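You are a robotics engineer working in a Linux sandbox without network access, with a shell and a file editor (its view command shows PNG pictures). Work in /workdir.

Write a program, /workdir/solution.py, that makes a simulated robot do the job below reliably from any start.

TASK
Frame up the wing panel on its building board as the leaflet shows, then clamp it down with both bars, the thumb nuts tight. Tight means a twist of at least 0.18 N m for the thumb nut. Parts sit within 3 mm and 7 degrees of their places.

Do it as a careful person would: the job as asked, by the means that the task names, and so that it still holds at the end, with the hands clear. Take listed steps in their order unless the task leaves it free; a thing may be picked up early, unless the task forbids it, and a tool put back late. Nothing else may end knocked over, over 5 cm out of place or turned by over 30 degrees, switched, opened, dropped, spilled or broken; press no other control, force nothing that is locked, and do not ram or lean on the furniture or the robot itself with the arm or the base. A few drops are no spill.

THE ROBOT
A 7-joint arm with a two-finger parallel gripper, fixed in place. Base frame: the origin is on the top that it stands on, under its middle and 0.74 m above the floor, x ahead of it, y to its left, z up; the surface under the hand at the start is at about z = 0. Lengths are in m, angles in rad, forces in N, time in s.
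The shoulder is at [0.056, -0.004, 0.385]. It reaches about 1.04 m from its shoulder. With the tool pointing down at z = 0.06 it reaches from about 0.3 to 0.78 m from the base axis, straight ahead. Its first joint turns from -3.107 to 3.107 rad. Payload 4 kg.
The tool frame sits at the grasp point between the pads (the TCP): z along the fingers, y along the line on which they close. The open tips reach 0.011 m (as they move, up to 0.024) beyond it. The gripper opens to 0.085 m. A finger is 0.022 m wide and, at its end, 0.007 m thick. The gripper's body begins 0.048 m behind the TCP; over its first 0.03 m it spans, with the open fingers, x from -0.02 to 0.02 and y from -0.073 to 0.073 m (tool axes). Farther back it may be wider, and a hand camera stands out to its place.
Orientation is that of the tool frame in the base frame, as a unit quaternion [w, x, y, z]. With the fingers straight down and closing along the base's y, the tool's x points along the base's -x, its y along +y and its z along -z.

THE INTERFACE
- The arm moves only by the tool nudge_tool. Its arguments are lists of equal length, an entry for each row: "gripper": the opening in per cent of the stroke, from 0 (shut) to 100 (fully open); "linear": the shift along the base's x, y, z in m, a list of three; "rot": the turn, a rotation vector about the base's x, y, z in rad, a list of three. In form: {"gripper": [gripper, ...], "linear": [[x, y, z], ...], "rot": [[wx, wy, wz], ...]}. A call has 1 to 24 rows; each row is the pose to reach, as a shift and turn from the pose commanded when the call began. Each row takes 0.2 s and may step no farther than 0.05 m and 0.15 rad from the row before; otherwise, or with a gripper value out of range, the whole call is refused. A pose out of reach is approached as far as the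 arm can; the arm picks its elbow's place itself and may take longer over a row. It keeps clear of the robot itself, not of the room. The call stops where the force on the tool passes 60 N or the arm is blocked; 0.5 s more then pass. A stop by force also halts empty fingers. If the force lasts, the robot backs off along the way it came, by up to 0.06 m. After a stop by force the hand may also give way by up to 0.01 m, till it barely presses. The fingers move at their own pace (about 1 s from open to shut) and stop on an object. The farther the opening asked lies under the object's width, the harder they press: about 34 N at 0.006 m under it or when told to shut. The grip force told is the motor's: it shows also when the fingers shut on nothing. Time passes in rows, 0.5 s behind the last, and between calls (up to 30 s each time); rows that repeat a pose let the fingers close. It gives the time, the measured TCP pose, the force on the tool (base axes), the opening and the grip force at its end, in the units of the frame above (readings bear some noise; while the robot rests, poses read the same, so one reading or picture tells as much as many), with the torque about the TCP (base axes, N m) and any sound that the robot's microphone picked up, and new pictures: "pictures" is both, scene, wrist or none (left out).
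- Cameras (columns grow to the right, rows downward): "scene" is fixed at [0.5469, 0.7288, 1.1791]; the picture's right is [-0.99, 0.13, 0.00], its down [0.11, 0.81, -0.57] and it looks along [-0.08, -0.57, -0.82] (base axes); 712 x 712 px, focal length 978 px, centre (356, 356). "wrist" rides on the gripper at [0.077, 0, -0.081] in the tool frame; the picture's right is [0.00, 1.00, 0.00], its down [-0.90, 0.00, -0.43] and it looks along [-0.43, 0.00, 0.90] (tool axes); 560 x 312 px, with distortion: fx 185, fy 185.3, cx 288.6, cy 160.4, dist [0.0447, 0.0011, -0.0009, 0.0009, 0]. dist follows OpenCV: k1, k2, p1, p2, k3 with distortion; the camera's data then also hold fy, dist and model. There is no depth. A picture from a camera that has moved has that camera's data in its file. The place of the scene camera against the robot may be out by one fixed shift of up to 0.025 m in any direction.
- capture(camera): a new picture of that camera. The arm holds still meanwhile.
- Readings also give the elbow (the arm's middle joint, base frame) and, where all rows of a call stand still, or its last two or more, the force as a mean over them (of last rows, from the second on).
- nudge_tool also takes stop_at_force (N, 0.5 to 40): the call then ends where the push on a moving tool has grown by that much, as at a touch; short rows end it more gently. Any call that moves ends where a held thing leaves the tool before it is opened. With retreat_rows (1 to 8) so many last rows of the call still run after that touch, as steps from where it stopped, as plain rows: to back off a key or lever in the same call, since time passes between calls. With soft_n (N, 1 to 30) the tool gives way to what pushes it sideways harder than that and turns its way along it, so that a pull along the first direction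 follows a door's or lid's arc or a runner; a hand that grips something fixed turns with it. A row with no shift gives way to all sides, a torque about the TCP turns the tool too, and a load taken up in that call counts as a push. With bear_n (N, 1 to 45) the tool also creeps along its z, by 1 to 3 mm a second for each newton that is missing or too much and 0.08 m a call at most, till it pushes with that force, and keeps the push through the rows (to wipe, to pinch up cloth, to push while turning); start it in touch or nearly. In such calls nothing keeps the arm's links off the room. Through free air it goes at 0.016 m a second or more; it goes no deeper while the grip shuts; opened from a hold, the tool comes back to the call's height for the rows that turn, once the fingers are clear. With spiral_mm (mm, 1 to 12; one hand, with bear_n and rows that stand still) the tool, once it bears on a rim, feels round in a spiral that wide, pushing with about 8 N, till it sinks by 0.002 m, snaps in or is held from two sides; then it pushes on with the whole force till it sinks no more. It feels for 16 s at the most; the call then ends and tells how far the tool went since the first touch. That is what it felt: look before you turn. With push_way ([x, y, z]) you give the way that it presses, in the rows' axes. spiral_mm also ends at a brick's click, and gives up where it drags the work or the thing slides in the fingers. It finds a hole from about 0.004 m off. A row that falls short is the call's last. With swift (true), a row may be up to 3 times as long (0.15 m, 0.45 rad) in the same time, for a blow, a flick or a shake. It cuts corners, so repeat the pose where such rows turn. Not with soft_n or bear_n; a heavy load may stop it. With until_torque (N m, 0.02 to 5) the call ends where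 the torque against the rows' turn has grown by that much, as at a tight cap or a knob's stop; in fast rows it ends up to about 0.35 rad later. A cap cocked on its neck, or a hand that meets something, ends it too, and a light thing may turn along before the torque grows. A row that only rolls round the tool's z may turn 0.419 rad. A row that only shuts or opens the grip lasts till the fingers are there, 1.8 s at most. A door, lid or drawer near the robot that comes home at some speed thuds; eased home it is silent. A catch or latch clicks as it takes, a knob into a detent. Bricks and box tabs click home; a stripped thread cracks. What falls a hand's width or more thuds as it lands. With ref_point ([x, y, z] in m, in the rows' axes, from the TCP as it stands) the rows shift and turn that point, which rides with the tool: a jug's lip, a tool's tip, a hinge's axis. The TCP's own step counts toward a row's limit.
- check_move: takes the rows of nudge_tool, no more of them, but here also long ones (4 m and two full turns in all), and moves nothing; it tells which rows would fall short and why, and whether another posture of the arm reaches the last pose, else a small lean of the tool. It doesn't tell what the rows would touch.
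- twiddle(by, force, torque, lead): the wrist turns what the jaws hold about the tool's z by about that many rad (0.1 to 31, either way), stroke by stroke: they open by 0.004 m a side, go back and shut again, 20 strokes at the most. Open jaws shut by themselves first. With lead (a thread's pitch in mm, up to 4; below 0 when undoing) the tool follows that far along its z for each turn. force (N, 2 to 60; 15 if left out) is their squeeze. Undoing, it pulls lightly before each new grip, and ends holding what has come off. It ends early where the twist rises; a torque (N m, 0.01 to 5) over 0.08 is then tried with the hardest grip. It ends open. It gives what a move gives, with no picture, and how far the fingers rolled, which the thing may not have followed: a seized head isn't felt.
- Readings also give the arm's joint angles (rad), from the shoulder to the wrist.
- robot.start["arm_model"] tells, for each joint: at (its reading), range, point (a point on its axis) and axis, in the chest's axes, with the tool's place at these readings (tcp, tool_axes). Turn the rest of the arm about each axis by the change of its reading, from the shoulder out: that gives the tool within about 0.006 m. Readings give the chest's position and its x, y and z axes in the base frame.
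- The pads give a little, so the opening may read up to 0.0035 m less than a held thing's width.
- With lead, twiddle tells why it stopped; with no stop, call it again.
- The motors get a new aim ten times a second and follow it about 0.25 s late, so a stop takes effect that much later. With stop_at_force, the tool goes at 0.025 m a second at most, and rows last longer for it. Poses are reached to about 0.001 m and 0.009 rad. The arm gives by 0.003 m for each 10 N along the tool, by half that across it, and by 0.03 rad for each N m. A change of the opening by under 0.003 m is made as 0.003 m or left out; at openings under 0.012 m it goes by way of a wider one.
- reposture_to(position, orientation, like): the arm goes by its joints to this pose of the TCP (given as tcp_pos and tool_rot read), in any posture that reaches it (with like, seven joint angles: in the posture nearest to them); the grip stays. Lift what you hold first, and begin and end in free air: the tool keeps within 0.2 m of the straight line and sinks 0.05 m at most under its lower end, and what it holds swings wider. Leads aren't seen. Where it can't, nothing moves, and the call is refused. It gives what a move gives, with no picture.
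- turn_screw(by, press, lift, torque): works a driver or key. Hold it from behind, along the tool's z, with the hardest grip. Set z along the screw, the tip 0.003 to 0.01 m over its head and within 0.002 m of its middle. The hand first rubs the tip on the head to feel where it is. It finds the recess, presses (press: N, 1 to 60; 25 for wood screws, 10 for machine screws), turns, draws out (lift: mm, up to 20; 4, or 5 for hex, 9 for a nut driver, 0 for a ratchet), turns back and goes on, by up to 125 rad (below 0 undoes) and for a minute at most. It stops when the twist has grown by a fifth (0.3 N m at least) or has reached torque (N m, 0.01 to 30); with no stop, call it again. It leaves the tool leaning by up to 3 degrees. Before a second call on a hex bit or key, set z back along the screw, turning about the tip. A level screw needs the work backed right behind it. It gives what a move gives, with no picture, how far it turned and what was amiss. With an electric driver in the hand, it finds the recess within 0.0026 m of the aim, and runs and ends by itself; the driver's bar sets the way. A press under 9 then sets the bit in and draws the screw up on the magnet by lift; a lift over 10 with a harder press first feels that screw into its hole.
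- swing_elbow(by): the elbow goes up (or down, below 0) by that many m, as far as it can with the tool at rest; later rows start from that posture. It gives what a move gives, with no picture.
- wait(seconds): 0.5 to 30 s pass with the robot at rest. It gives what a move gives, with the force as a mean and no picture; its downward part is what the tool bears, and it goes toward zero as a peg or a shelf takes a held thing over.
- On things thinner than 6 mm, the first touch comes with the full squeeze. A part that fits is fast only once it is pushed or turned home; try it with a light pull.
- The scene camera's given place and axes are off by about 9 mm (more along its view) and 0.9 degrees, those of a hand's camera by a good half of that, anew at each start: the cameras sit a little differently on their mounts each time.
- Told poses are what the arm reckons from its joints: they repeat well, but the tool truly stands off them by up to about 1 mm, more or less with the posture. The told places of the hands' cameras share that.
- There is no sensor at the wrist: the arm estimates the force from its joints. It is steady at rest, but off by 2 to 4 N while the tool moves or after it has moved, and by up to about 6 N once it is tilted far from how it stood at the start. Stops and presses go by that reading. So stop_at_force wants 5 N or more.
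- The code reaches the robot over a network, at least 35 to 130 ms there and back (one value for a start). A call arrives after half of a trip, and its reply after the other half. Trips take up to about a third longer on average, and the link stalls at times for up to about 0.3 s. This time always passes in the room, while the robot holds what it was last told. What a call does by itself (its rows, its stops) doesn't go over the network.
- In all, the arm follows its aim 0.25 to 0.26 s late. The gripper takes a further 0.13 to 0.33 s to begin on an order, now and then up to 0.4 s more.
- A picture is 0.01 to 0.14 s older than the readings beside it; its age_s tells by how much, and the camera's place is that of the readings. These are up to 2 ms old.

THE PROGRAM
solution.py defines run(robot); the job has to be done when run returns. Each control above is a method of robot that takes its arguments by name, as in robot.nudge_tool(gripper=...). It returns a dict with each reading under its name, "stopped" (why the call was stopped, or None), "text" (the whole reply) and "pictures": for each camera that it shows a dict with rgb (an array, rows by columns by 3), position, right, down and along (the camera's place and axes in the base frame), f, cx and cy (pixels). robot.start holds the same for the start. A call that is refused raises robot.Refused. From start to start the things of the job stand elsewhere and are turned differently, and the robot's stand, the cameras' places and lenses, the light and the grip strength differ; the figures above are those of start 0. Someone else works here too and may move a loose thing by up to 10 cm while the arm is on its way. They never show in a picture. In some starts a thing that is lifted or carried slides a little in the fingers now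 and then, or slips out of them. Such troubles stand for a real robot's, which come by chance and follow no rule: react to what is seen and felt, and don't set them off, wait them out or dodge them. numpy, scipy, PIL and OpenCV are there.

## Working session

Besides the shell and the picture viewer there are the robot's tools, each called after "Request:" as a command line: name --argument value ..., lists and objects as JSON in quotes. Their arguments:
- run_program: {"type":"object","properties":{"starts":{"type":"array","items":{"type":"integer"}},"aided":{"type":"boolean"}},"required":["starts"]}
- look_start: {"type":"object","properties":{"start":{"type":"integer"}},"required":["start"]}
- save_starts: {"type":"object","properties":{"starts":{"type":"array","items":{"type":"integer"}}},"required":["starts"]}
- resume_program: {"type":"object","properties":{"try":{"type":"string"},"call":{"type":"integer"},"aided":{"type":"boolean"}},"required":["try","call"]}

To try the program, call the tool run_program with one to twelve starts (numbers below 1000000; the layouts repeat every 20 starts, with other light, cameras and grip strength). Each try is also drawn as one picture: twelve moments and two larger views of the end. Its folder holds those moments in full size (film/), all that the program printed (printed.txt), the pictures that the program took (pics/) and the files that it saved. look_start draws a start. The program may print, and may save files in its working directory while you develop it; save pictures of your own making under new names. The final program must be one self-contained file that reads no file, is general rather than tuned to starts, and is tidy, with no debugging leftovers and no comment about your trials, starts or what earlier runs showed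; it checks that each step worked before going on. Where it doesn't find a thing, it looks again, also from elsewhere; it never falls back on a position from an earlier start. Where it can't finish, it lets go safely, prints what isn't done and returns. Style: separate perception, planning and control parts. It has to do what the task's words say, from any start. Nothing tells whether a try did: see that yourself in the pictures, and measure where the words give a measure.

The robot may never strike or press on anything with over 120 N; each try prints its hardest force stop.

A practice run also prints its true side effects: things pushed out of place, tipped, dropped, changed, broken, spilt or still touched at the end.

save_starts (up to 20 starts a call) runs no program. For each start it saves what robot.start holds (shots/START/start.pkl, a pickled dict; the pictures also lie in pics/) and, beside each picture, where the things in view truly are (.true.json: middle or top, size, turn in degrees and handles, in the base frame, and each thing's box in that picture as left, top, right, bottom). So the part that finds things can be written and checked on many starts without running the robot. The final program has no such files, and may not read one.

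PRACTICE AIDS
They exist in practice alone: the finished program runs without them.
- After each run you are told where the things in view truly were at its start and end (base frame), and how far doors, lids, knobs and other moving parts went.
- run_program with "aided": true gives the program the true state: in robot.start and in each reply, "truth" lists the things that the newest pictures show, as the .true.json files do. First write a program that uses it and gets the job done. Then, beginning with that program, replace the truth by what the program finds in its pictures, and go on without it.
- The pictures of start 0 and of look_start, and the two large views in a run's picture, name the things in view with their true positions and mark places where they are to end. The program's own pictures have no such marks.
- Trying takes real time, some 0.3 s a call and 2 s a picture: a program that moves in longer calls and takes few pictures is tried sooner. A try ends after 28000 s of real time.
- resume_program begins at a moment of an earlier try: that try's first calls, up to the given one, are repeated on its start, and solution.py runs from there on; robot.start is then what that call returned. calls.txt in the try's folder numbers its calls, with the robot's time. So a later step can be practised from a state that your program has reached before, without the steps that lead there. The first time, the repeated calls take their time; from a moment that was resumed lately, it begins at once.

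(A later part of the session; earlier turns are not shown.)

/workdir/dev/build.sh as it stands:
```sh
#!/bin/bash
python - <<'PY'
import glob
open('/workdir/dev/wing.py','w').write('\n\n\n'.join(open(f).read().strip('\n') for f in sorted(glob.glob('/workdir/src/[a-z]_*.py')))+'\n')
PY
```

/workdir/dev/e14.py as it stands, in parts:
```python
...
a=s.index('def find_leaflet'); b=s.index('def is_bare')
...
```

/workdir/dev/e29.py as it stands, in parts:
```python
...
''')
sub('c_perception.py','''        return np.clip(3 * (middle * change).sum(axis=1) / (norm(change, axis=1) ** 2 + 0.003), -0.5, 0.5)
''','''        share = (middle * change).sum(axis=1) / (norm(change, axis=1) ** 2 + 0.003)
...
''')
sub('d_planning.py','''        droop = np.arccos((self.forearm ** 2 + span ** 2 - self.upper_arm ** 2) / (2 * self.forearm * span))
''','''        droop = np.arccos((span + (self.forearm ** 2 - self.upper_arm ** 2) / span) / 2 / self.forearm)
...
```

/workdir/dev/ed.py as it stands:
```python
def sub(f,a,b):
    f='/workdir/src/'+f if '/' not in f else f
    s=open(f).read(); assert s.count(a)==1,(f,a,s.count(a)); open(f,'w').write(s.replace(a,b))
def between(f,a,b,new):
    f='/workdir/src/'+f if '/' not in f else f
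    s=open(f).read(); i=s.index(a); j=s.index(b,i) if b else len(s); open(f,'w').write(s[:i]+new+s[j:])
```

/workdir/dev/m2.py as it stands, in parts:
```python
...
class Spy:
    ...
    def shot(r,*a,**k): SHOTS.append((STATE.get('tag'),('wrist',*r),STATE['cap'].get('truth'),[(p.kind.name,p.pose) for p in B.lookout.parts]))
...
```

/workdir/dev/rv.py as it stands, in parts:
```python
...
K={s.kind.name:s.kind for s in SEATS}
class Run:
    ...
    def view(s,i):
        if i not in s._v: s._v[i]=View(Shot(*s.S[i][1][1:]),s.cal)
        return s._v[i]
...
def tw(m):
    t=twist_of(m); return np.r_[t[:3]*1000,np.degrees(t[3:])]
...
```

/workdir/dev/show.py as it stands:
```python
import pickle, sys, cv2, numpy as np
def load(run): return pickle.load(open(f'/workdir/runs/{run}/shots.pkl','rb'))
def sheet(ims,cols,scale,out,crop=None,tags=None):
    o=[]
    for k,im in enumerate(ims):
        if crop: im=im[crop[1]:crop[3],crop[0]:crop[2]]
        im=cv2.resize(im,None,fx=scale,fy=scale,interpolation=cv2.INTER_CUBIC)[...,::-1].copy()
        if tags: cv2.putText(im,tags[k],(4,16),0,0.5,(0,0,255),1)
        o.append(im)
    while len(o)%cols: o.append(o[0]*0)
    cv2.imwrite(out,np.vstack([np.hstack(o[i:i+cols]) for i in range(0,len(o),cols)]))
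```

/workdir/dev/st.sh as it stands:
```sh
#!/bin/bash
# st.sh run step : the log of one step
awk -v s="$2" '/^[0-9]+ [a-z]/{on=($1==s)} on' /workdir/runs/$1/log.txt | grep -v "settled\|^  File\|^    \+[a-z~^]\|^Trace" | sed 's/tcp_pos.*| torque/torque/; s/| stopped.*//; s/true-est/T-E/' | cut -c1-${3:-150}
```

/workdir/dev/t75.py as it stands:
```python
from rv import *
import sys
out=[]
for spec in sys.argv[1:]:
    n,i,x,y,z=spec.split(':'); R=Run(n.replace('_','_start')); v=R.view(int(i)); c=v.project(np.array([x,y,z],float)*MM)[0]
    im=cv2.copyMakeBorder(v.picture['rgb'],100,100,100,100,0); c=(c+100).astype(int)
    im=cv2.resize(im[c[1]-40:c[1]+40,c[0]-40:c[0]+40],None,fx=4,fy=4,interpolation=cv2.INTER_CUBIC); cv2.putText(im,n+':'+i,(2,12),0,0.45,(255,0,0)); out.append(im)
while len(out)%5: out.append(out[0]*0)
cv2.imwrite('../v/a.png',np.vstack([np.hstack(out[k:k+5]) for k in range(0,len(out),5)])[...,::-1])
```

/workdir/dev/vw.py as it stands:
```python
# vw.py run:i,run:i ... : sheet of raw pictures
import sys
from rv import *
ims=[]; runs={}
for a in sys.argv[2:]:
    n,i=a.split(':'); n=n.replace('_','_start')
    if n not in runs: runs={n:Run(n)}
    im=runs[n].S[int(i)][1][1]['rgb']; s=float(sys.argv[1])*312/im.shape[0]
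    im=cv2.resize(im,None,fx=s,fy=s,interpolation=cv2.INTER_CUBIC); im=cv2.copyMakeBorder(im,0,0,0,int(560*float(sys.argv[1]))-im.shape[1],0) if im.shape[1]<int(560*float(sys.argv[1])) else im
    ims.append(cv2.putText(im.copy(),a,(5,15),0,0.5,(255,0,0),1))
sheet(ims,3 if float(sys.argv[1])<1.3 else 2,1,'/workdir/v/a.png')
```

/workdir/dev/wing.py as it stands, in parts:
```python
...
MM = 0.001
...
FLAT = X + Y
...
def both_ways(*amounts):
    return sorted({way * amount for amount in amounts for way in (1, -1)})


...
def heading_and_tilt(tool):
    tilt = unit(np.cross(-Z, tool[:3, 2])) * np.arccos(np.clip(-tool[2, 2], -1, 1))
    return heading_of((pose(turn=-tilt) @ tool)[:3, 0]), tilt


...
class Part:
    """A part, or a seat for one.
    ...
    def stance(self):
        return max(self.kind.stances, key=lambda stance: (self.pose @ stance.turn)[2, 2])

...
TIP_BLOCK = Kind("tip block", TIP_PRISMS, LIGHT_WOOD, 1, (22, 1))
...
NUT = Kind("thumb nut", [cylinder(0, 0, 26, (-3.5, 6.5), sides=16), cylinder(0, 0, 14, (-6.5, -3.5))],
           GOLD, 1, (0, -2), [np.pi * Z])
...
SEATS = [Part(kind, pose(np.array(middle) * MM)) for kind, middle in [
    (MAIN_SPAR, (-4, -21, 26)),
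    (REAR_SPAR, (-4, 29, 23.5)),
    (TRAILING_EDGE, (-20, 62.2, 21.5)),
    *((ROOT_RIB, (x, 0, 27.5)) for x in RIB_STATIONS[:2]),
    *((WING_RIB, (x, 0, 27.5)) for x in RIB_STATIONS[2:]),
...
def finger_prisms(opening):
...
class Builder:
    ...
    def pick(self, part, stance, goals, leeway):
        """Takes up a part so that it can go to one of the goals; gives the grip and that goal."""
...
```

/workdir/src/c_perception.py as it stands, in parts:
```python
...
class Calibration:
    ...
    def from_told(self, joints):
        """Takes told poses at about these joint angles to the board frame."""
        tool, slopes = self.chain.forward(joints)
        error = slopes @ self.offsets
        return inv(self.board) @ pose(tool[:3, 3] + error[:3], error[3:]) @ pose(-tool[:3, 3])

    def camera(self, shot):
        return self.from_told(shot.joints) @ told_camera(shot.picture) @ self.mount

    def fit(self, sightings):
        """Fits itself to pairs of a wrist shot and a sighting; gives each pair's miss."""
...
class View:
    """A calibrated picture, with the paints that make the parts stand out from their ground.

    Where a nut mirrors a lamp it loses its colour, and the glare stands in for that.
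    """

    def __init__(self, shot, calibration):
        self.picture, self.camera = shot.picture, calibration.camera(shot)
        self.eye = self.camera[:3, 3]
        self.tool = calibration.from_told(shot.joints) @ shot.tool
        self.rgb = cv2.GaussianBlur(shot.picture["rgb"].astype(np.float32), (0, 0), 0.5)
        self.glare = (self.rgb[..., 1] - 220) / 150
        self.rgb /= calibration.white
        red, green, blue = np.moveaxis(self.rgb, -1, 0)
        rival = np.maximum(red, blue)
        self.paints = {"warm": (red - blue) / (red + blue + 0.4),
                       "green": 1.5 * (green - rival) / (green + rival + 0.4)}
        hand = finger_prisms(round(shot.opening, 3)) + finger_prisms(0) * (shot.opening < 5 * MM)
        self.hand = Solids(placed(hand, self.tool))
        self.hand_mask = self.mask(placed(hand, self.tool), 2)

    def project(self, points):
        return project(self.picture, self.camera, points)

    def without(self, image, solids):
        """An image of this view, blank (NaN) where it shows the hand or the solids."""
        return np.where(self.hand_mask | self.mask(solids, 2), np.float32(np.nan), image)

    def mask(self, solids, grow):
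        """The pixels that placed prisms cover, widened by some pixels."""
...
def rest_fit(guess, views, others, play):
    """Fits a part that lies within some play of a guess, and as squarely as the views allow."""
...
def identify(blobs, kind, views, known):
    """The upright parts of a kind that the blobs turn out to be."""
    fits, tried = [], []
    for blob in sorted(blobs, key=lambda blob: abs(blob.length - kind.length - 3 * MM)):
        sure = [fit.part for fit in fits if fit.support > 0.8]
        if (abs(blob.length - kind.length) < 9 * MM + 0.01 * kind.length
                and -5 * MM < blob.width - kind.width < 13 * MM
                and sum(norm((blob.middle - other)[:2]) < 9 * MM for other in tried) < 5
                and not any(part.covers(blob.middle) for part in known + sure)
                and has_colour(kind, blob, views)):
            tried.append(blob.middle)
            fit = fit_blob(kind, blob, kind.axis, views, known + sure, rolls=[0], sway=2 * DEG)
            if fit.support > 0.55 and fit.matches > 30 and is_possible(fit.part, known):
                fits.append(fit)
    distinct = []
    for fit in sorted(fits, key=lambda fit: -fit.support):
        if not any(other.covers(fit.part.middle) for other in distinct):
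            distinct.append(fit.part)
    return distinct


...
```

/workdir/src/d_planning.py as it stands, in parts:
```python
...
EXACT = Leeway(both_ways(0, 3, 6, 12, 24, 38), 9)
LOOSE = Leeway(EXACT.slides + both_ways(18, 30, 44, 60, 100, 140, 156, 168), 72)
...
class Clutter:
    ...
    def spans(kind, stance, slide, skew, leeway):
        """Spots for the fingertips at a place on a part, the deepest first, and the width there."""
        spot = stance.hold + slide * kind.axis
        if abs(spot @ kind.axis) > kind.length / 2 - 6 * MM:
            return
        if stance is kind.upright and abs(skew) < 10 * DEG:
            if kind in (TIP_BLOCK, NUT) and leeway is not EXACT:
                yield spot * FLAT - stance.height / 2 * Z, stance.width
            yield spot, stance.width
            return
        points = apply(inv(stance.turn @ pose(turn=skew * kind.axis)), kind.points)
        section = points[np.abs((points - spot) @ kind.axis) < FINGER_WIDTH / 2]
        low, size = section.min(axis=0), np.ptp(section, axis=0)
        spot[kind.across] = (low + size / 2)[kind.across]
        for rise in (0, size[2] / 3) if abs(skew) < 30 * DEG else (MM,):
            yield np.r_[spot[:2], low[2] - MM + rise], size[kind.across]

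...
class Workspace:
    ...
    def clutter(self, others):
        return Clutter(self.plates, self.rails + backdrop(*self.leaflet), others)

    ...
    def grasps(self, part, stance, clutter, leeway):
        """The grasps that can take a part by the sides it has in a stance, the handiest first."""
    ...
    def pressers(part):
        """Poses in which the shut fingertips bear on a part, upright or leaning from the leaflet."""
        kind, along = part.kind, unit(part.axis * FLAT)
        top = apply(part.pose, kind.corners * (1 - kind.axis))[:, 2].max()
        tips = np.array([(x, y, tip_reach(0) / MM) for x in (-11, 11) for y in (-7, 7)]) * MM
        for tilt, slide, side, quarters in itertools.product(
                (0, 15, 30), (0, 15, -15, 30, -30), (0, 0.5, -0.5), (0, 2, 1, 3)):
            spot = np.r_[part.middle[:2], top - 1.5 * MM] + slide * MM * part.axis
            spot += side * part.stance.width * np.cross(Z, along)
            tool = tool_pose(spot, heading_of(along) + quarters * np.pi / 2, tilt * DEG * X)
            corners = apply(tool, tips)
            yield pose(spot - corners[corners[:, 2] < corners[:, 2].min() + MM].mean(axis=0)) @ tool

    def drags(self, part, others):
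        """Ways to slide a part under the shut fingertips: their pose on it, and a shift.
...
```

```bash
cd /workdir/dev; cat ed.py; cat > e30.py <<'E'
from ed import *
P='c_perception.py'
between(P,'    """A calibrated picture, with the paints','        hand = finger_prisms(round(shot.opening','''    """A calibrated picture, with the paints that make the parts stand out from their ground.

    An overexposed red or blue is made up from the other colours, as it would be in light wood.
    Where a nut mirrors a lamp it loses its colour, and the glare stands in for that.
    """

    def __init__(self, shot, calibration):
        self.picture, self.camera = shot.picture, calibration.camera(shot)
        self.eye = self.camera[:3, 3]
        self.tool = calibration.from_told(shot.joints) @ shot.tool
        self.rgb = cv2.GaussianBlur(shot.picture["rgb"].astype(np.float32), (0, 0), 0.5)
        self.glare = (self.rgb[..., 1] - 220) / 150
        burnt = np.clip((self.rgb - 238) / 12, 0, 1)
        self.rgb /= calibration.white
        red, green, blue = np.moveaxis(self.rgb, -1, 0)
        red = red + burnt[..., 0] * np.maximum(green + 0.55 * (green - blue) - red, 0)
        blue = blue + burnt[..., 2] * np.maximum(np.minimum(red, green) - blue, 0)
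        rival = np.maximum(red, blue)
        self.paints = {"warm": (red - blue) / (red + blue + 0.4),
                       "green": 1.5 * (green - rival) / (green + rival + 0.4)}
''')
sub(P,'''            distinct.append(fit.part)
    return distinct
''','''            distinct.append(fit.part)
    return distinct[:sum(seat.kind is kind for seat in SEATS)]
''')
E
python e30.py; sed -n '/^class View/,/def project/p' ../src/c_perception.py; bash build.sh; ./st.sh 036_start112 12 220 | tail -42
```

```text
def sub(f,a,b):
    f='/workdir/src/'+f if '/' not in f else f
    s=open(f).read(); assert s.count(a)==1,(f,a,s.count(a)); open(f,'w').write(s.replace(a,b))
def between(f,a,b,new):
    f='/workdir/src/'+f if '/' not in f else f
    s=open(f).read(); i=s.index(a); j=s.index(b,i) if b else len(s); open(f,'w').write(s[:i]+new+s[j:])
class View:
    """A calibrated picture, with the paints that make the parts stand out from their ground.

    An overexposed red or blue is made up from the other colours, as it would be in light wood.
    Where a nut mirrors a lamp it loses its colour, and the glare stands in for that.
    """

    def __init__(self, shot, calibration):
        self.picture, self.camera = shot.picture, calibration.camera(shot)
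        self.eye = self.camera[:3, 3]
        self.tool = calibration.from_told(shot.joints) @ shot.tool
        self.rgb = cv2.GaussianBlur(shot.picture["rgb"].astype(np.float32), (0, 0), 0.5)
        self.glare = (self.rgb[..., 1] - 220) / 150
        burnt = np.clip((self.rgb - 238) / 12, 0, 1)
        self.rgb /= calibration.white
        red, green, blue = np.moveaxis(self.rgb, -1, 0)
        red = red + burnt[..., 0] * np.maximum(green + 0.55 * (green - blue) - red, 0)
        blue = blue + burnt[..., 2] * np.maximum(np.minimum(red, green) - blue, 0)
        rival = np.maximum(red, blue)
        self.paints = {"warm": (red - blue) / (red + blue + 0.4),
                       "green": 1.5 * (green - rival) / (green + rival + 0.4)}
        hand = finger_prisms(round(shot.opening, 3)) + finger_prisms(0) * (shot.opening < 5 * MM)
        self.hand = Solids(placed(hand, self.tool))
        self.hand_mask = self.mask(placed(hand, self.tool), 2)

    def project(self, points):
12 wing rib call 392 t 528.9
   CLEARING [-155.0 -170.0] 4
   CLEARING [-155.0 -170.0] 4
   DRAG balks 0 (array([215.8, 39.0, 41.2]), array([9.0, 0.0])) (array([215.8, 39.0, 41.2]), array([-0.0, 72.0])) (array([215.8, 54.0, 41.2]), array([0.0, -24.0])) (array([215.8, 39.0, 41.2]), array([-6.0, -0.0]))
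   touch [-0.4 0.2 5.5] [2.0 -2.0 2.8] stop call 394
   shut 0.0
   WAY drag
   fit locate #126 0.90 100 [219.9 24.2 1.8 1.9 90.0 -1.9] stance 3 
   misfit 98.5 x [64.9 24.2 -25.7 1.9 90.0 -1.9] | seat 
   CLEARING [-155.0 -170.0] 4
   CLEARING [-155.0 -170.0] 4
   DRAG balks 1
   WAY drag
 GAVEUP Trouble('the wing rib is stuck where the fingers cannot get at it')
   shut 0.0
```

```bash
cd /workdir/dev; grep -v "settled\|^  File" ../runs/036_start112/log.txt | sed -n '/^5 wing/,/^12 wing/p' | grep -v "touch\|take_aim\|held" | cut -c1-140 | tail -62; python vw.py 1.4 036_112:124 036_112:125 036_112:126 036_112:123
```

```text
5 wing rib call 207 t 308.5
   grasp [-244.2 30.4 17.6] [-0.0 4.0 21.1 89.7 -0.0 -0.0 14.0 0.0]
   shut 2.6
   fit locate #73 0.95 162 [-111.4 1.2 27.8 -0.0 0.0 -0.2] stance 0 
   misfit 1.8 x [-0.4 1.2 0.3 -0.0 0.0 -0.2] | seat 
6 wing rib call 227 t 332.2
   grasp [-297.8 30.2 18.5] [-0.0 4.0 21.1 89.8 -0.0 -0.0 14.0 0.0]
   shut 2.6
   fit locate #78 0.96 165 [-73.1 1.2 27.1 0.0 0.0 -0.2] stance 0 
   misfit 1.7 x [-0.1 1.2 -0.4 0.0 0.0 -0.2] | seat 
7 wing rib call 244 t 354.0
   grasp [243.9 30.3 17.7] [-0.0 4.0 21.1 89.9 -0.0 0.0 14.0 0.0]
   shut 2.6
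   fit locate #83 0.94 161 [-34.8 1.0 27.2 -0.0 0.0 -0.1] stance 0 
   misfit 1.5 x [0.2 1.0 -0.3 -0.0 0.0 -0.1] | seat 
8 wing rib call 265 t 379.2
   grasp [270.8 30.2 17.9] [-0.0 4.8 21.5 89.9 -2.5 0.0 14.0 0.0]
   shut 3.3
   fit locate #88 0.97 166 [3.0 1.1 27.1 -0.0 0.0 -0.1] stance 0 
   misfit 1.5 x [-0.0 1.1 -0.4 -0.0 0.0 -0.1] | seat 
9 wing rib call 288 t 406.4
   grasp [297.7 30.1 17.8] [-0.0 4.8 21.5 89.9 -2.5 0.0 14.0 0.0]
   shut 2.6
   DROPPED the part slipped out of the fingers call 295
   shut 0.0
   fit locate #92 0.42 53 [136.0 15.1 69.7 -0.2 0.0 0.3] stance 0 
   fit locate #98 0.91 71 [215.8 24.0 9.2 -0.0 -0.0 0.0] stance 0 
   SEARCH [215.8 24.0 9.2 -0.0 -0.0 0.0]
   misfit 236.6 x [174.8 24.0 -18.3 -0.0 -0.0 0.0] | seat 
   grasp [324.9 30.3 17.8] [-0.0 4.0 21.1 89.9 -0.0 -0.0 14.0 0.0]
   shut 2.6
   fit locate #103 0.95 165 [40.9 1.0 27.1 -0.0 -0.0 -0.1] stance 0 
   misfit 1.5 x [-0.1 1.0 -0.4 -0.0 -0.0 -0.1] | seat 
10 wing rib call 331 t 455.9
   grasp [351.9 30.4 17.8] [-0.0 4.0 21.1 90.0 -0.0 -0.0 14.0 0.0]
   shut 2.6
   DROPPED the part slipped out of the fingers call 339
   shut 0.0
   fit locate #107 0.23 40 [322.6 32.2 75.5 0.0 -0.0 -1.1] stance 0 
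   fit locate #113 0.90 133 [351.8 29.8 17.9 0.0 -0.0 0.1] stance 0 
   SEARCH [351.8 29.8 17.9 0.0 -0.0 0.1]
   misfit 366.1 x [272.8 29.8 -9.6 0.0 -0.0 0.1] | seat 
   grasp [351.8 29.8 17.9] [-0.0 4.0 21.1 90.1 0.0 -0.0 14.0 0.0]
   shut 2.6
   fit locate #118 0.92 157 [79.4 1.2 28.0 -0.0 0.0 -0.1] stance 0 
   misfit 1.8 x [0.4 1.2 0.5 -0.0 0.0 -0.1] | seat 
11 wing rib call 375 t 505.5
   grasp [-352.3 30.1 17.5] [-0.0 4.0 21.1 89.9 -0.0 -0.0 14.0 0.0]
   shut 2.6
   fit locate #123 0.95 165 [117.3 1.0 27.6 -0.0 0.0 -0.3] stance 0 
   misfit 1.3 x [0.3 1.0 0.1 -0.0 0.0 -0.3] | seat 
12 wing rib call 392 t 528.9
```

View /workdir/v/a.png

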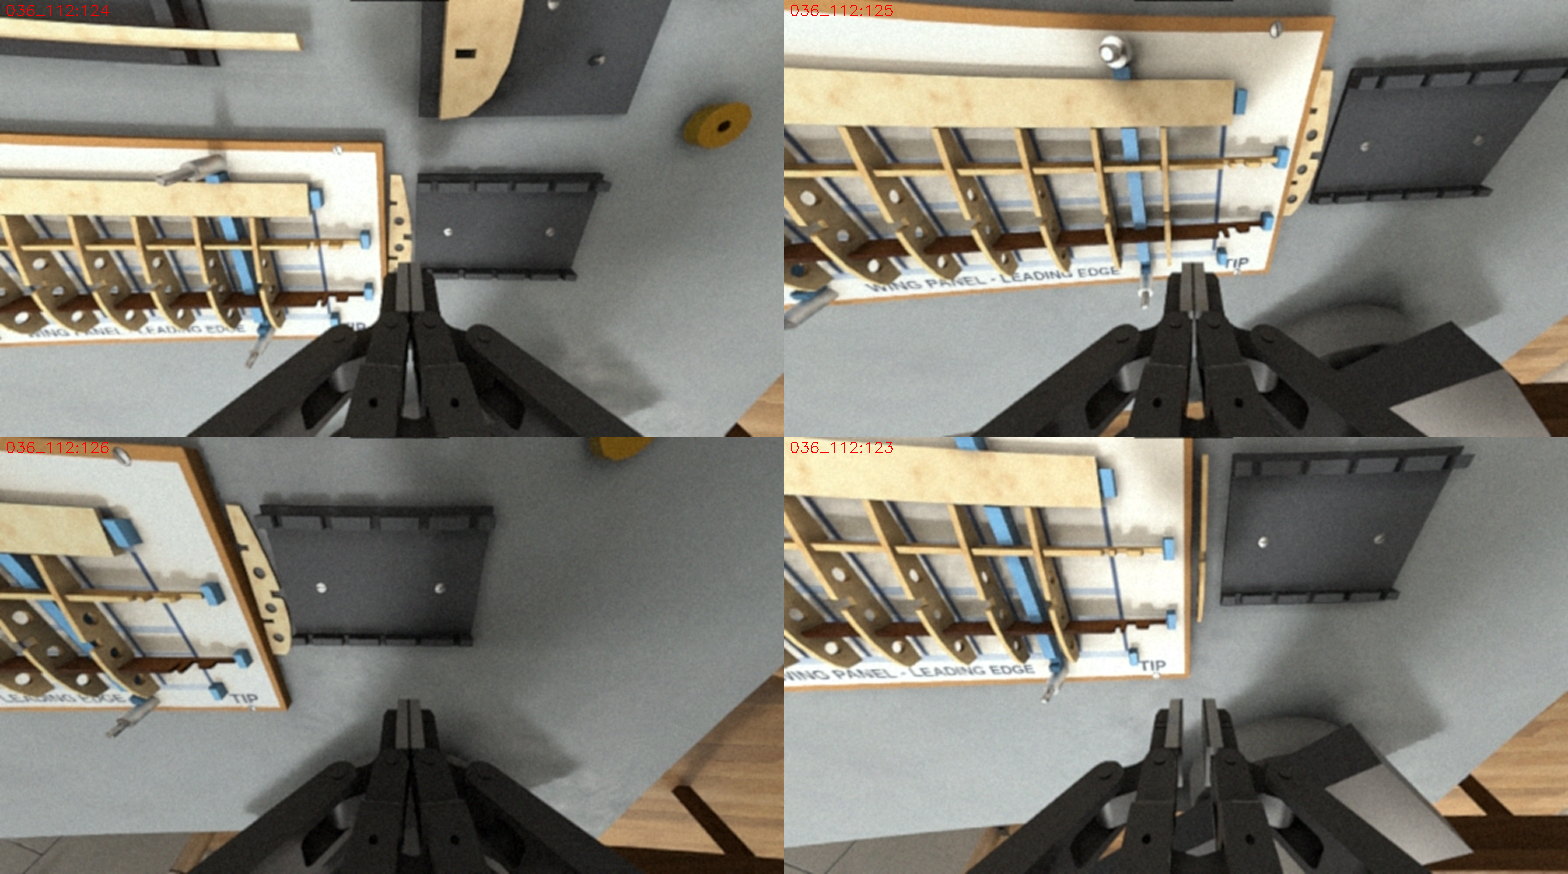

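```bash
cd /workdir/dev; cat > e31.py <<'E'
from ed import *
P='d_planning.py'
sub(P,'''            if kind in (TIP_BLOCK, NUT) and leeway is not EXACT:
                yield spot * FLAT - stance.height / 2 * Z, stance.width
            yield spot, stance.width
            return
''','''            other = -stance.height / 2 if kind in (TIP_BLOCK, NUT) else stance.height / 2 - 7 * MM
            for level in [spot[2]] if leeway is EXACT else sorted((spot[2], other)):
                yield np.r_[spot[:2], level], stance.width
            return
''')
sub(P,'''                (0, 15, 30), (0, 15, -15, 30, -30), (0, 0.5, -0.5), (0, 2, 1, 3)):
''','''                (0, 15, 30), slides, both_ways(0, 0.15, 0.3, 0.5), (0, 2, 1, 3)):
''')
sub(P,'''        for tilt, slide, side, quarters in''','''        slides = [slide for slide in both_ways(0, 15, 30, 45) if abs(slide) * MM < kind.length / 2]
        for tilt, slide, side, quarters in''')
E
python e31.py; bash build.sh; grep -n "def both_ways" -A4 wing.py; cat > t93.py <<'E'
from rv import *
import time
R=Run('036_start112'); sp=R.space
for i in (123,126):
    parts=R.parts(i) if i==123 else [Part(K[n],p) for n,p,_ in R.state['parts']]
    me=min(parts,key=lambda p:norm(p.middle-np.array([.216,.024,0]))); others=[p for p in parts if p is not me]
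    print(tw(me.pose)); cl=sp.clutter(others)
    t=time.time(); g=list(itertools.islice(sp.grasps(me,me.kind.upright,cl,LOOSE),2)); print([(x.pick[:3,3]*1000,x.bite.spot*1000,x.bite.opening) for x in g],time.time()-t)
    t=time.time(); print([(a[:3,3]*1000,np.degrees(heading_and_tilt(a)[0]),b*1000) for a,b in sp.drags(me,others)],time.time()-t)
E
python t93.py;  ./st.sh 036_start119 15 150 | grep -v "take_aim" | head -70
```

```text
88:def both_ways(*amounts):
89-    return sorted({way * amount for amount in amounts for way in (1, -1)})
90-
91-
92-def heading_of(vector):
[215.85  24.04   9.23  -0.    -0.     0.  ]
[(array([215.85,  28.04,  35.83]), array([0. , 4. , 2.5]), np.float64(0.01)), (array([215.85,  28.94,  36.28]), array([0. , 4. , 2.5]), np.float64(0.01))] 0.18517446517944336
[(array([217.35,  39.04,  41.21]), np.float64(90.00219735641744), array([ 9.,  0., -0.])), (array([217.35,  39.04,  41.21]), np.float64(90.00219735641744), array([-0.,  9., -0.])), (array([217.35,  39.04,  41.21]), np.float64(90.00219735641744), array([ 0., -9.,  0.])), (array([217.35,  39.04,  41.21]), np.float64(90.00219735641744), array([-6., -0.,  0.]))] 0.779930830001831
[219.86  24.24   1.76   1.91  89.99  -1.91]
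[] 0.1388862133026123
[] 0.2415180206298828
15 tip block call 892 t 1354.9
   grasp [262.6 170.3 16.7] [-0.0 22.9 24.0 90.0 -2.5 -0.0 48.1 0.0]
   touch [0.3 0.1 0.3] [1.7 -1.1 0.0]  call 899
   shut 35.9
   held #328 [0.2 -0.8 0.0 -0.0 0.0 -0.4] 
   touch [0.5 0.0 0.8] [2.2 -1.5 0.3]  call 906
   fit locate #331 0.94 161 [183.1 3.8 31.7 -0.1 16.1 0.4] stance 0 
   misfit 8.0 x [3.7 0.4 4.7 -0.1 16.1 0.4] | seat 
   CLEARING [475.0 145.0] 4
   grasp [183.1 3.8 31.7] [-0.0 22.9 24.0 90.8 -2.7 16.1 48.1 10.0]
   touch [-0.1 0.2 0.5] [0.7 -0.4 0.1]  call 919
   shut 35.6
   touch [0.0 -0.1 8.9] [1.7 -1.4 0.4] stop call 923
   shut 0.0
   WAY stand_up
   fit locate #335 0.96 262 [479.9 153.0 6.3 0.0 -0.0 -128.2] stance 0 
   misfit 448.5 x [300.5 149.6 -20.7 0.0 -0.0 -128.2] | seat 
   grasp [479.9 153.0 6.3] [-0.0 22.9 24.0 -38.2 1.5 2.0 48.1 0.0]
   touch [0.4 -0.5 -0.4] [2.1 -0.3 0.7]  call 940
   ! nudge_tool stopped in row 2: the held thing left the tool; the commanded pose is now the measured one 
   DROPPED the part slipped out of the fingers call 941
   shut 0.0
   ! nudge_tool stopped in row 2: the held thing left the tool; the commanded pose is now the measured one 
   DROPPED the part slipped out of the fingers call 943
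   shut 0.0
   fit locate #339 0.96 236 [487.5 163.1 5.8 -0.0 0.0 -134.3] stance 0 
   misfit 463.6 x [308.1 159.7 -21.2 -0.0 0.0 -134.3] | seat 
   grasp [487.5 163.1 5.8] [-0.0 22.9 24.0 -44.3 1.7 1.8 48.1 0.0]
   touch [-0.3 0.0 -0.4] [1.9 -0.6 1.7]  call 957
   shut 35.9
   held #341 [0.5 -0.5 0.0 -0.0 -0.0 -0.4] 
   touch [0.0 0.3 -0.2] [1.5 -0.9 0.9]  call 966
   fit locate #344 0.86 143 [181.5 4.6 31.4 -0.2 17.0 0.7] stance 0 
   misfit 7.3 x [2.1 1.2 4.4 -0.2 17.0 0.7] | seat 
   grasp [181.5 4.6 31.4] [-0.0 22.9 24.0 91.1 -2.9 16.9 48.1 0.0]
   touch [0.5 0.2 -0.1] [2.1 -1.0 -0.2]  call 978
   shut 36.5
   held #346 [0.3 -0.9 0.0 -0.0 0.0 -0.6] 
   touch [1.0 0.5 0.3] [1.8 -0.8 0.5]  call 990
   fit locate #349 0.90 147 [182.0 4.6 31.7 -0.4 17.0 -0.3] stance 0 
   misfit 7.3 x [2.6 1.2 4.7 -0.4 17.0 -0.3] | seat 
   grasp [182.0 4.6 31.7] [-0.0 22.9 24.0 90.0 -2.8 17.0 48.1 0.0]
   touch [0.1 0.9 0.2] [1.1 -0.4 0.9]  call 1004
   shut 35.9
   held #351 [0.2 -0.0 0.0 -0.0 0.0 -0.8] 
   touch [-0.1 0.4 -0.4] [1.5 -0.8 2.3]  call 1013
   fit locate #354 0.87 144 [181.6 4.1 31.9 -0.1 16.8 0.2] stance 0 
   misfit 7.2 x [2.2 0.7 4.9 -0.1 16.8 0.2] | seat 
   grasp [181.6 4.1 31.9] [-0.0 22.9 24.0 90.6 -2.6 16.7 48.1 0.0]
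   touch [-0.4 -0.4 -0.8] [1.4 -0.7 1.5]  call 1027
   shut 36.5
   held #356 [-0.2 -0.4 0.0 -0.0 0.0 -1.1] 
   touch [-0.3 -0.2 0.6] [1.3 -0.9 -0.2]  call 1039
   fit locate #359 0.83 135 [181.3 3.7 32.0 0.2 18.8 0.7] stance 0 
   misfit 8.1 x [1.9 0.3 5.0 0.2 18.8 0.7] | seat 
   grasp [181.3 3.7 32.0] [-0.0 22.9 24.0 91.1 -2.5 18.7 48.1 0.0]
   touch [-0.1 0.1 0.5] [1.2 -0.6 0.3]  call 1050
   shut 35.9
   held #361 [0.4 -0.5 0.0 -0.0 0.0 -0.5] 
   touch [-0.5 0.3 0.0] [1.6 0.0 -0.5]  call 1061
   fit locate #364 0.90 139 [181.1 4.7 31.9 -0.3 18.2 -1.5] stance 0 
   misfit 7.8 x [1.7 1.3 4.9 -0.3 18.2 -1.5] | seat 
   grasp [181.1 4.7 31.9] [-0.0 22.9 24.0 88.9 -2.6 18.3 48.1 0.0]
   touch [-0.0 -0.2 -0.4] [0.7 0.9 0.1]  call 1073
   shut 36.5
   held #366 [0.2 -0.1 0.0 -0.0 0.0 -0.7] 
   touch [0.0 0.4 -0.2] [1.4 0.0 1.0]  call 1081
   fit locate #369 0.90 149 [182.6 4.8 31.6 -0.1 16.7 -0.6] stance 0 
   misfit 7.7 x [3.2 1.4 4.6 -0.1 16.7 -0.6] | seat 
   CLEARING [475.0 145.0] 4
```

```bash
cd /workdir/dev; cat t85.py; python t75.py 036_119:328:175:-21:28 036_119:329:175:-21:28 036_119:330:175:-21:28 036_119:331:175:-21:28 036_119:341:175:-21:28 036_119:328:175:29:28 036_119:329:175:29:28 036_119:330:175:29:28 036_119:331:175:29:28 036_119:341:175:29:28 036_119:325:175:-21:28 036_119:326:175:-21:28 036_119:325:175:29:28 036_119:326:175:29:28 036_119:322:175:29:28; cat > t94.py <<'E'
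from rv import *
R=Run('036_start119')
for rng in ([28,29,30,31,32],[33,34,35,36,37],range(321,327),[329,330,331],[342,343,344]):
    parts=R.parts(rng[-1])
    for s in SEATS[:2]:
        me=[p for p in parts if p.kind is s.kind][0]
        f=rest_fit(s,[R.view(i) for i in rng],[p for p in parts if p is not me],2*MM); print(list(rng),s.kind.name,'%.2f'%f.support,f.matches,tw(inv(s.pose)@f.part.pose))
E
python t94.py; grep -n "^1[345] \|^[012] " ../runs/036_start119/log.txt;  ./st.sh 036_start119 13 130 | grep "touch\|misfit"| tail -12; ./st.sh 036_start119 14 130
```

```text
from rv import *
import sys
R=Run(sys.argv[1]); out=[]
k=int(sys.argv[2]); seat=SEATS[k]
idx=[i for i,s in enumerate(R.S) if s[0] is not None and int(sys.argv[3])<=s[0]<=int(sys.argv[4])]
c3=apply(seat.pose,np.array([0.175,0,0]))
cand=[]
for i in idx:
    v=R.view(i); px,ok=v.project(c3[None]); d=v.eye-c3
    if ok[0] and abs(d[1])/norm(d)>0.3: cand.append((norm(d),i))
for _,i in sorted(cand)[:8]:
    v=R.view(i); S=10; c=v.project(c3)[0].astype(int)
    im=cv2.copyMakeBorder(v.picture['rgb'],100,100,100,100,0)[c[1]+100-20:c[1]+100+20,c[0]+100-35:c[0]+100+35]
    im=cv2.resize(im,None,fx=S,fy=S,interpolation=cv2.INTER_CUBIC).copy()
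    for pr in seat.kind.prisms:
        for p in v.project(apply(seat.pose,pr.corners))[0]:
            q=((p-c+(35,20)+0.5)*S).astype(int); cv2.circle(im,tuple(map(int,q)),2,(0,255,0),-1)
    cv2.putText(im,'%d %s'%(i,((v.eye-c3)*1000).round()),(2,12),0,0.45,(255,0,0)); out.append(im)
while len(out)%2: out.append(out[0]*0)
cv2.imwrite('../v/a.png',np.vstack([np.hstack(out[k:k+2]) for k in range(0,len(out),2)])[...,::-1])
[28, 29, 30, 31, 32] main spar 0.91 211 [-0.21  0.38 -0.2   0.   -0.    0.05]
[28, 29, 30, 31, 32] rear spar 0.20 37 [-0.15  1.46 -2.97  0.   -0.    0.11]
[33, 34, 35, 36, 37] main spar 0.96 160 [-0.25  0.55 -0.17 -0.   -0.    0.08]
[33, 34, 35, 36, 37] rear spar 0.76 167 [-0.17  0.28 -0.3   0.    0.    0.01]
[321, 322, 323, 324, 325, 326] main spar 0.94 153 [ 0.08  0.03 -0.14 -0.   -0.   -0.08]
[321, 322, 323, 324, 325, 326] rear spar 0.87 151 [-0.47  0.06 -0.27 -0.   -0.   -0.08]
[329, 330, 331] main spar 0.98 49 [-0.   -0.47 -0.99 -0.    0.   -0.11]
[329, 330, 331] rear spar 0.92 76 [-0.   -0.55 -1.13  0.   -0.   -0.06]
[342, 343, 344] main spar 0.98 49 [-0.   -0.15 -0.57 -0.   -0.   -0.11]
[342, 343, 344] rear spar 0.89 71 [-0.   -0.66 -4.36 -0.    0.   -0.08]
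2:0 main spar call 65 t 112.2
12:1 rear spar call 88 t 157.1
22:2 trailing edge call 109 t 185.2
142:13 leading edge call 329 t 459.0
240:14 top stringer call 868 t 1323.0
250:15 tip block call 892 t 1354.9
   misfit 60.5 x [2.0 44.6 -8.0 -90.0 -0.4 0.4] | seat 
   touch [-1.1 0.0 0.5] [0.7 -0.2 1.5] stop call 593
   misfit 62.0 x [-5.0 45.5 -8.2 -90.0 0.0 -0.0] | seat 
   touch [0.2 0.4 0.9] [0.0 -0.8 7.1]  call 635
   misfit 59.8 x [2.0 44.0 -8.5 105.6 0.3 0.2] | seat 
   touch [0.8 -0.2 -0.2] [0.4 -1.5 3.3]  call 668
   misfit 61.2 x [0.8 45.4 -6.8 -90.0 -0.5 -0.4] | seat 
   touch [0.1 -0.3 -0.3] [1.2 -1.4 4.1]  call 683
   misfit 274.9 x [0.6 205.9 -10.9 0.0 -0.0 -0.0] | seat 
   touch [0.5 -0.0 -0.2] [2.2 -0.7 -0.2]  call 849
   touch [0.2 -0.5 -0.1] [0.1 -1.1 1.1]  call 857
   misfit 1.3 x [-0.6 0.5 0.7 0.0 -0.0 0.1] | seat 
14 top stringer call 868 t 1323.0
   grasp [-20.0 216.9 15.9] [4.0 -0.0 18.6 180.0 0.0 0.0 16.0 0.0]
   fit take_aim #321 1.00 66 [-0.0 0.5 -0.1 -0.0 0.1 -0.0] 
   touch [0.6 -0.3 -0.3] [2.2 -1.5 -0.3]  call 873
   shut 4.9
   touch [-0.5 -0.2 2.3] [2.3 -0.5 6.5]  call 881
   fit locate #326 1.00 115 [-20.8 -0.5 33.3 -0.0 -0.0 -0.1] stance 0 
   misfit 1.6 x [-0.8 -0.5 0.8 -0.0 -0.0 -0.1] | seat 
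```

View /workdir/v/a.png

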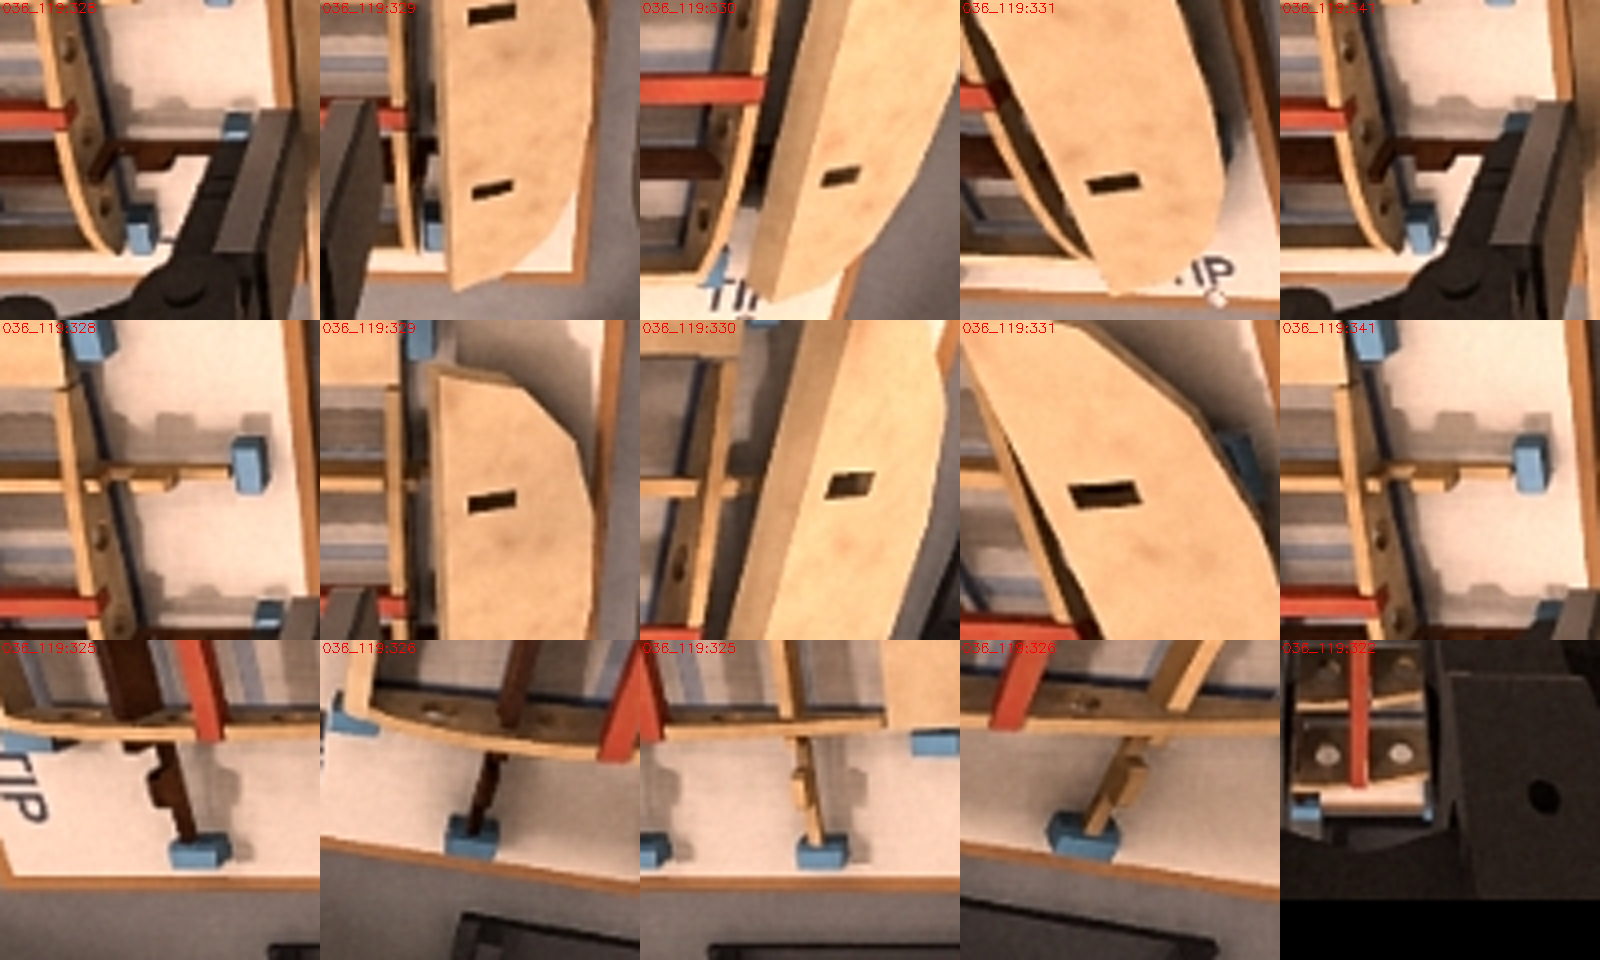

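```bash
cd /workdir/dev; cat > t95.py <<'E'
import glob,re
for f in sorted(glob.glob('../runs/0[23][0-9]_start*/log.txt')):
    if int(f[8:11])<22: continue
    step=None; L=open(f).read().split('\n')
    for k,l in enumerate(L):
        m=re.match(r'(\d+) (main|rear|trail|lead|top|root|wing|tip|bar|thumb)',l)
        if m: step=int(m.group(1))
        m=re.match(r'   fit locate #(\d+) ([\d.]+) (\d+) (.*)',l)
        if m and step in (0,1,2,13,14) and float(m.group(2))>0.6 and int(m.group(3))<100 and '036_start119' not in f: print(f[8:-8],step,l[13:130])
E
python t95.py
```

```text
022_start11 13  #551 0.62 98 [-29.5 -47.7 77.4 154.8 0.2 0.4] stance 2 true-est [9.3 62.8 -28.4] yaw 0.8 tilt 16.0
022_start12 14  #316 0.95 99 [-17.9 0.1 36.8 -0.0 1.1 0.3] stance 0 true-est [0.9 0.5 -0.8] yaw -0.3 tilt 3.0
022_start12 14  #352 0.94 99 [-21.5 -0.3 36.8 -0.0 0.9 0.2] stance 0 true-est [1.0 0.2 -0.8] yaw -0.2 tilt 1.0
022_start12 14  #364 0.89 98 [-20.6 0.8 36.8 0.0 1.0 0.2] stance 0 true-est [1.6 0.5 -0.8] yaw -0.2 tilt 1.0
022_start12 14  #370 0.91 96 [-20.5 0.1 36.6 0.0 1.0 -0.0] stance 0 true-est [1.4 -0.3 -0.6] yaw 0.0 tilt 6.0
022_start13 2  #94 0.97 90 [-21.1 233.4 19.7 -0.0 -0.0 0.0] stance 0 true-est [0.6 -0.2 0.3] yaw -0.0 tilt 0.0
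022_start5 1  #68 0.86 97 [-1.7 106.6 6.5 0.0 -0.0 -0.0] stance 0 true-est [0.3 0.0 -0.5] yaw 0.0 tilt 0.0
028_start4 0  #32 0.86 95 [436.6 186.6 6.9 -0.0 -0.0 89.1] stance 0 
028_start4 0  #62 1.00 76 [-279.9 -149.6 8.8 -0.0 -0.0 -0.1] stance 0 
028_start4 0  #70 0.75 88 [-226.3 -161.8 6.6 -0.0 0.0 84.1] stance 0 
028_start4 0  #74 0.79 90 [438.2 185.5 6.8 -0.0 0.0 -87.4] stance 0 
028_start4 0  #78 0.82 97 [-222.7 -160.4 10.1 124.7 -129.8 -0.0] stance 2 
028_start4 0  #82 0.83 95 [439.5 188.7 6.8 -0.0 0.0 -88.3] stance 0 
028_start4 0  #86 0.76 88 [-227.7 -162.3 6.5 -0.0 0.0 84.5] stance 0 
028_start4 0  #100 0.94 85 [434.3 190.9 12.2 114.8 -23.0 114.8] stance 1 
028_start4 0  #104 0.87 99 [440.4 175.3 6.5 -127.0 -127.5 0.0] stance 2 
029_start1 0  #46 0.85 89 [-75.9 -82.5 16.0 24.3 0.2 0.1] stance 0 true-est [0.2 -6.8 -13.0] yaw -0.1 tilt 107.0
029_start1 0  #52 0.83 86 [-75.6 -82.6 16.2 24.1 0.3 -0.0] stance 0 true-est [-0.1 -6.6 -13.2] yaw -0.0 tilt 107.0
029_start1 0  #58 0.84 81 [-75.4 -82.6 16.0 24.0 0.2 0.1] stance 0 true-est [-0.2 -6.6 -13.0] yaw -0.1 tilt 107.0
029_start1 0  #64 0.84 93 [-75.2 -82.7 15.8 23.2 0.1 0.1] stance 0 true-est [-0.4 -6.5 -12.8] yaw -0.1 tilt 107.0
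029_start1 0  #70 0.84 87 [-75.5 -82.5 16.2 24.6 0.2 0.0] stance 0 true-est [-0.2 -6.7 -13.2] yaw -0.1 tilt 107.0
029_start1 0  #76 0.83 83 [-75.4 -82.5 16.1 24.5 0.3 0.1] stance 0 true-est [-0.2 -6.7 -13.1] yaw -0.1 tilt 107.0
029_start1 0  #82 0.83 77 [-75.5 -82.4 16.1 24.4 0.2 0.1] stance 0 true-est [-0.1 -6.8 -13.1] yaw -0.1 tilt 107.0
029_start1 0  #88 0.82 89 [-75.5 -82.7 16.1 23.4 0.3 0.0] stance 0 true-est [-0.2 -6.5 -13.1] yaw -0.1 tilt 107.0
029_start1 0  #94 0.83 85 [-75.4 -82.4 16.2 24.8 0.2 0.0] stance 0 true-est [-0.3 -6.8 -13.2] yaw -0.1 tilt 107.0
029_start1 0  #100 0.84 85 [-75.1 -82.5 16.1 24.5 0.2 0.1] stance 0 true-est [-0.6 -6.7 -13.1] yaw -0.1 tilt 107.0
029_start1 0  #106 0.83 84 [-75.2 -82.5 15.8 26.9 0.2 0.1] stance 0 true-est [-0.4 -6.7 -12.8] yaw -0.1 tilt 107.0
029_start1 0  #112 0.84 92 [-75.6 -82.7 15.7 26.6 0.2 0.0] stance 0 true-est [-0.0 -6.5 -12.7] yaw -0.1 tilt 107.0
029_start17 0  #64 0.86 64 [-14.2 37.6 8.1 48.8 -0.1 -0.0] stance 3 true-est [-1.3 19.5 15.9] yaw 3.0 tilt 90.0
029_start44 0  #40 0.66 92 [-1.2 174.0 78.0 0.1 -175.3 40.4] stance 2 true-est [-3.0 -0.9 -58.0] yaw -0.1 tilt 0.0
029_start44 13  #157 0.62 85 [-10.9 147.3 98.3 0.0 -0.0 -0.1] stance 0 true-est [-4.6 1.7 -81.3] yaw 0.1 tilt 61.0
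029_start7 0  #64 0.77 68 [-75.1 -82.5 14.9 31.1 0.8 0.1] stance 0 true-est [0.9 -5.4 -11.9] yaw -0.3 tilt 120.0
029_start7 0  #70 0.87 90 [-74.9 -83.1 15.2 32.2 0.6 -0.0] stance 0 true-est [0.7 -5.8 -12.2] yaw -0.2 tilt 107.0
029_start7 0  #76 0.80 75 [-75.0 -82.8 14.4 33.5 0.8 -0.0] stance 0 true-est [0.8 -5.1 -11.4] yaw -0.2 tilt 122.0
029_start7 0  #82 0.77 67 [-75.3 -82.6 14.2 32.4 0.7 0.2] stance 0 true-est [1.1 -5.3 -11.2] yaw -0.4 tilt 122.0
029_start7 0  #88 0.83 67 [-75.4 -82.3 14.4 31.2 0.7 0.1] stance 0 true-est [1.2 -5.6 -11.4] yaw -0.3 tilt 122.0
029_start7 0  #94 0.88 96 [-74.5 -83.0 15.2 32.5 0.6 -0.0] stance 0 true-est [0.3 -5.9 -12.2] yaw -0.1 tilt 107.0
029_start7 0  #100 0.83 80 [-74.5 -82.7 14.7 32.9 0.8 0.0] stance 0 true-est [0.3 -5.2 -11.7] yaw -0.2 tilt 116.0
029_start7 0  #106 0.84 81 [-74.8 -82.7 15.1 32.0 0.6 0.1] stance 0 true-est [0.6 -5.2 -12.1] yaw -0.3 tilt 107.0
029_start7 0  #112 0.82 78 [-74.9 -82.7 15.5 31.4 0.8 0.1] stance 0 true-est [0.7 -6.2 -12.5] yaw -0.3 tilt 107.0
029_start7 0  #118 0.85 82 [-74.3 -82.7 14.8 32.1 0.6 -0.0] stance 0 true-est [1.1 -5.2 -11.8] yaw -0.2 tilt 107.0
030_start1 0  #94 0.79 89 [-76.0 -84.9 16.7 0.2 -159.9 82.6] stance 1 true-est [-0.3 -5.0 -13.7] yaw -0.1 tilt 90.0
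030_start1 0  #100 0.74 75 [-12.6 -82.3 16.8 -0.0 0.0 179.9] stance 0 true-est [-63.7 -6.2 -13.8] yaw 0.1 tilt 107.0
030_start46 0  #34 0.66 79 [60.2 180.3 66.2 -39.4 0.0 0.2] stance 0 true-est [-64.4 -7.2 -46.2] yaw -0.2 tilt 0.0
030_start47 1  #40 0.61 99 [-3.4 131.7 72.7 -0.0 -0.0 -0.0] stance 0 true-est [-0.8 -3.6 -66.7] yaw 0.0 tilt 0.0
030_start7 0  #108 0.63 97 [-76.4 -83.6 15.1 -0.4 163.9 72.6] stance 3 true-est [0.2 -8.3 -12.1] yaw -1.0 tilt 107.0
036_start111 13  #108 0.81 69 [-17.5 -51.5 21.4 -30.5 -0.2 0.1] stance 0 
036_start137 13  #108 0.83 72 [-20.7 -51.9 21.6 -22.7 0.2 -0.1] stance 0 
036_start137 13  #122 0.73 69 [-17.2 -53.0 22.9 0.0 -1.3 -0.4] stance 0 
036_start137 13  #136 0.71 63 [-18.7 -53.3 22.8 0.0 0.6 0.2] stance 0 
```

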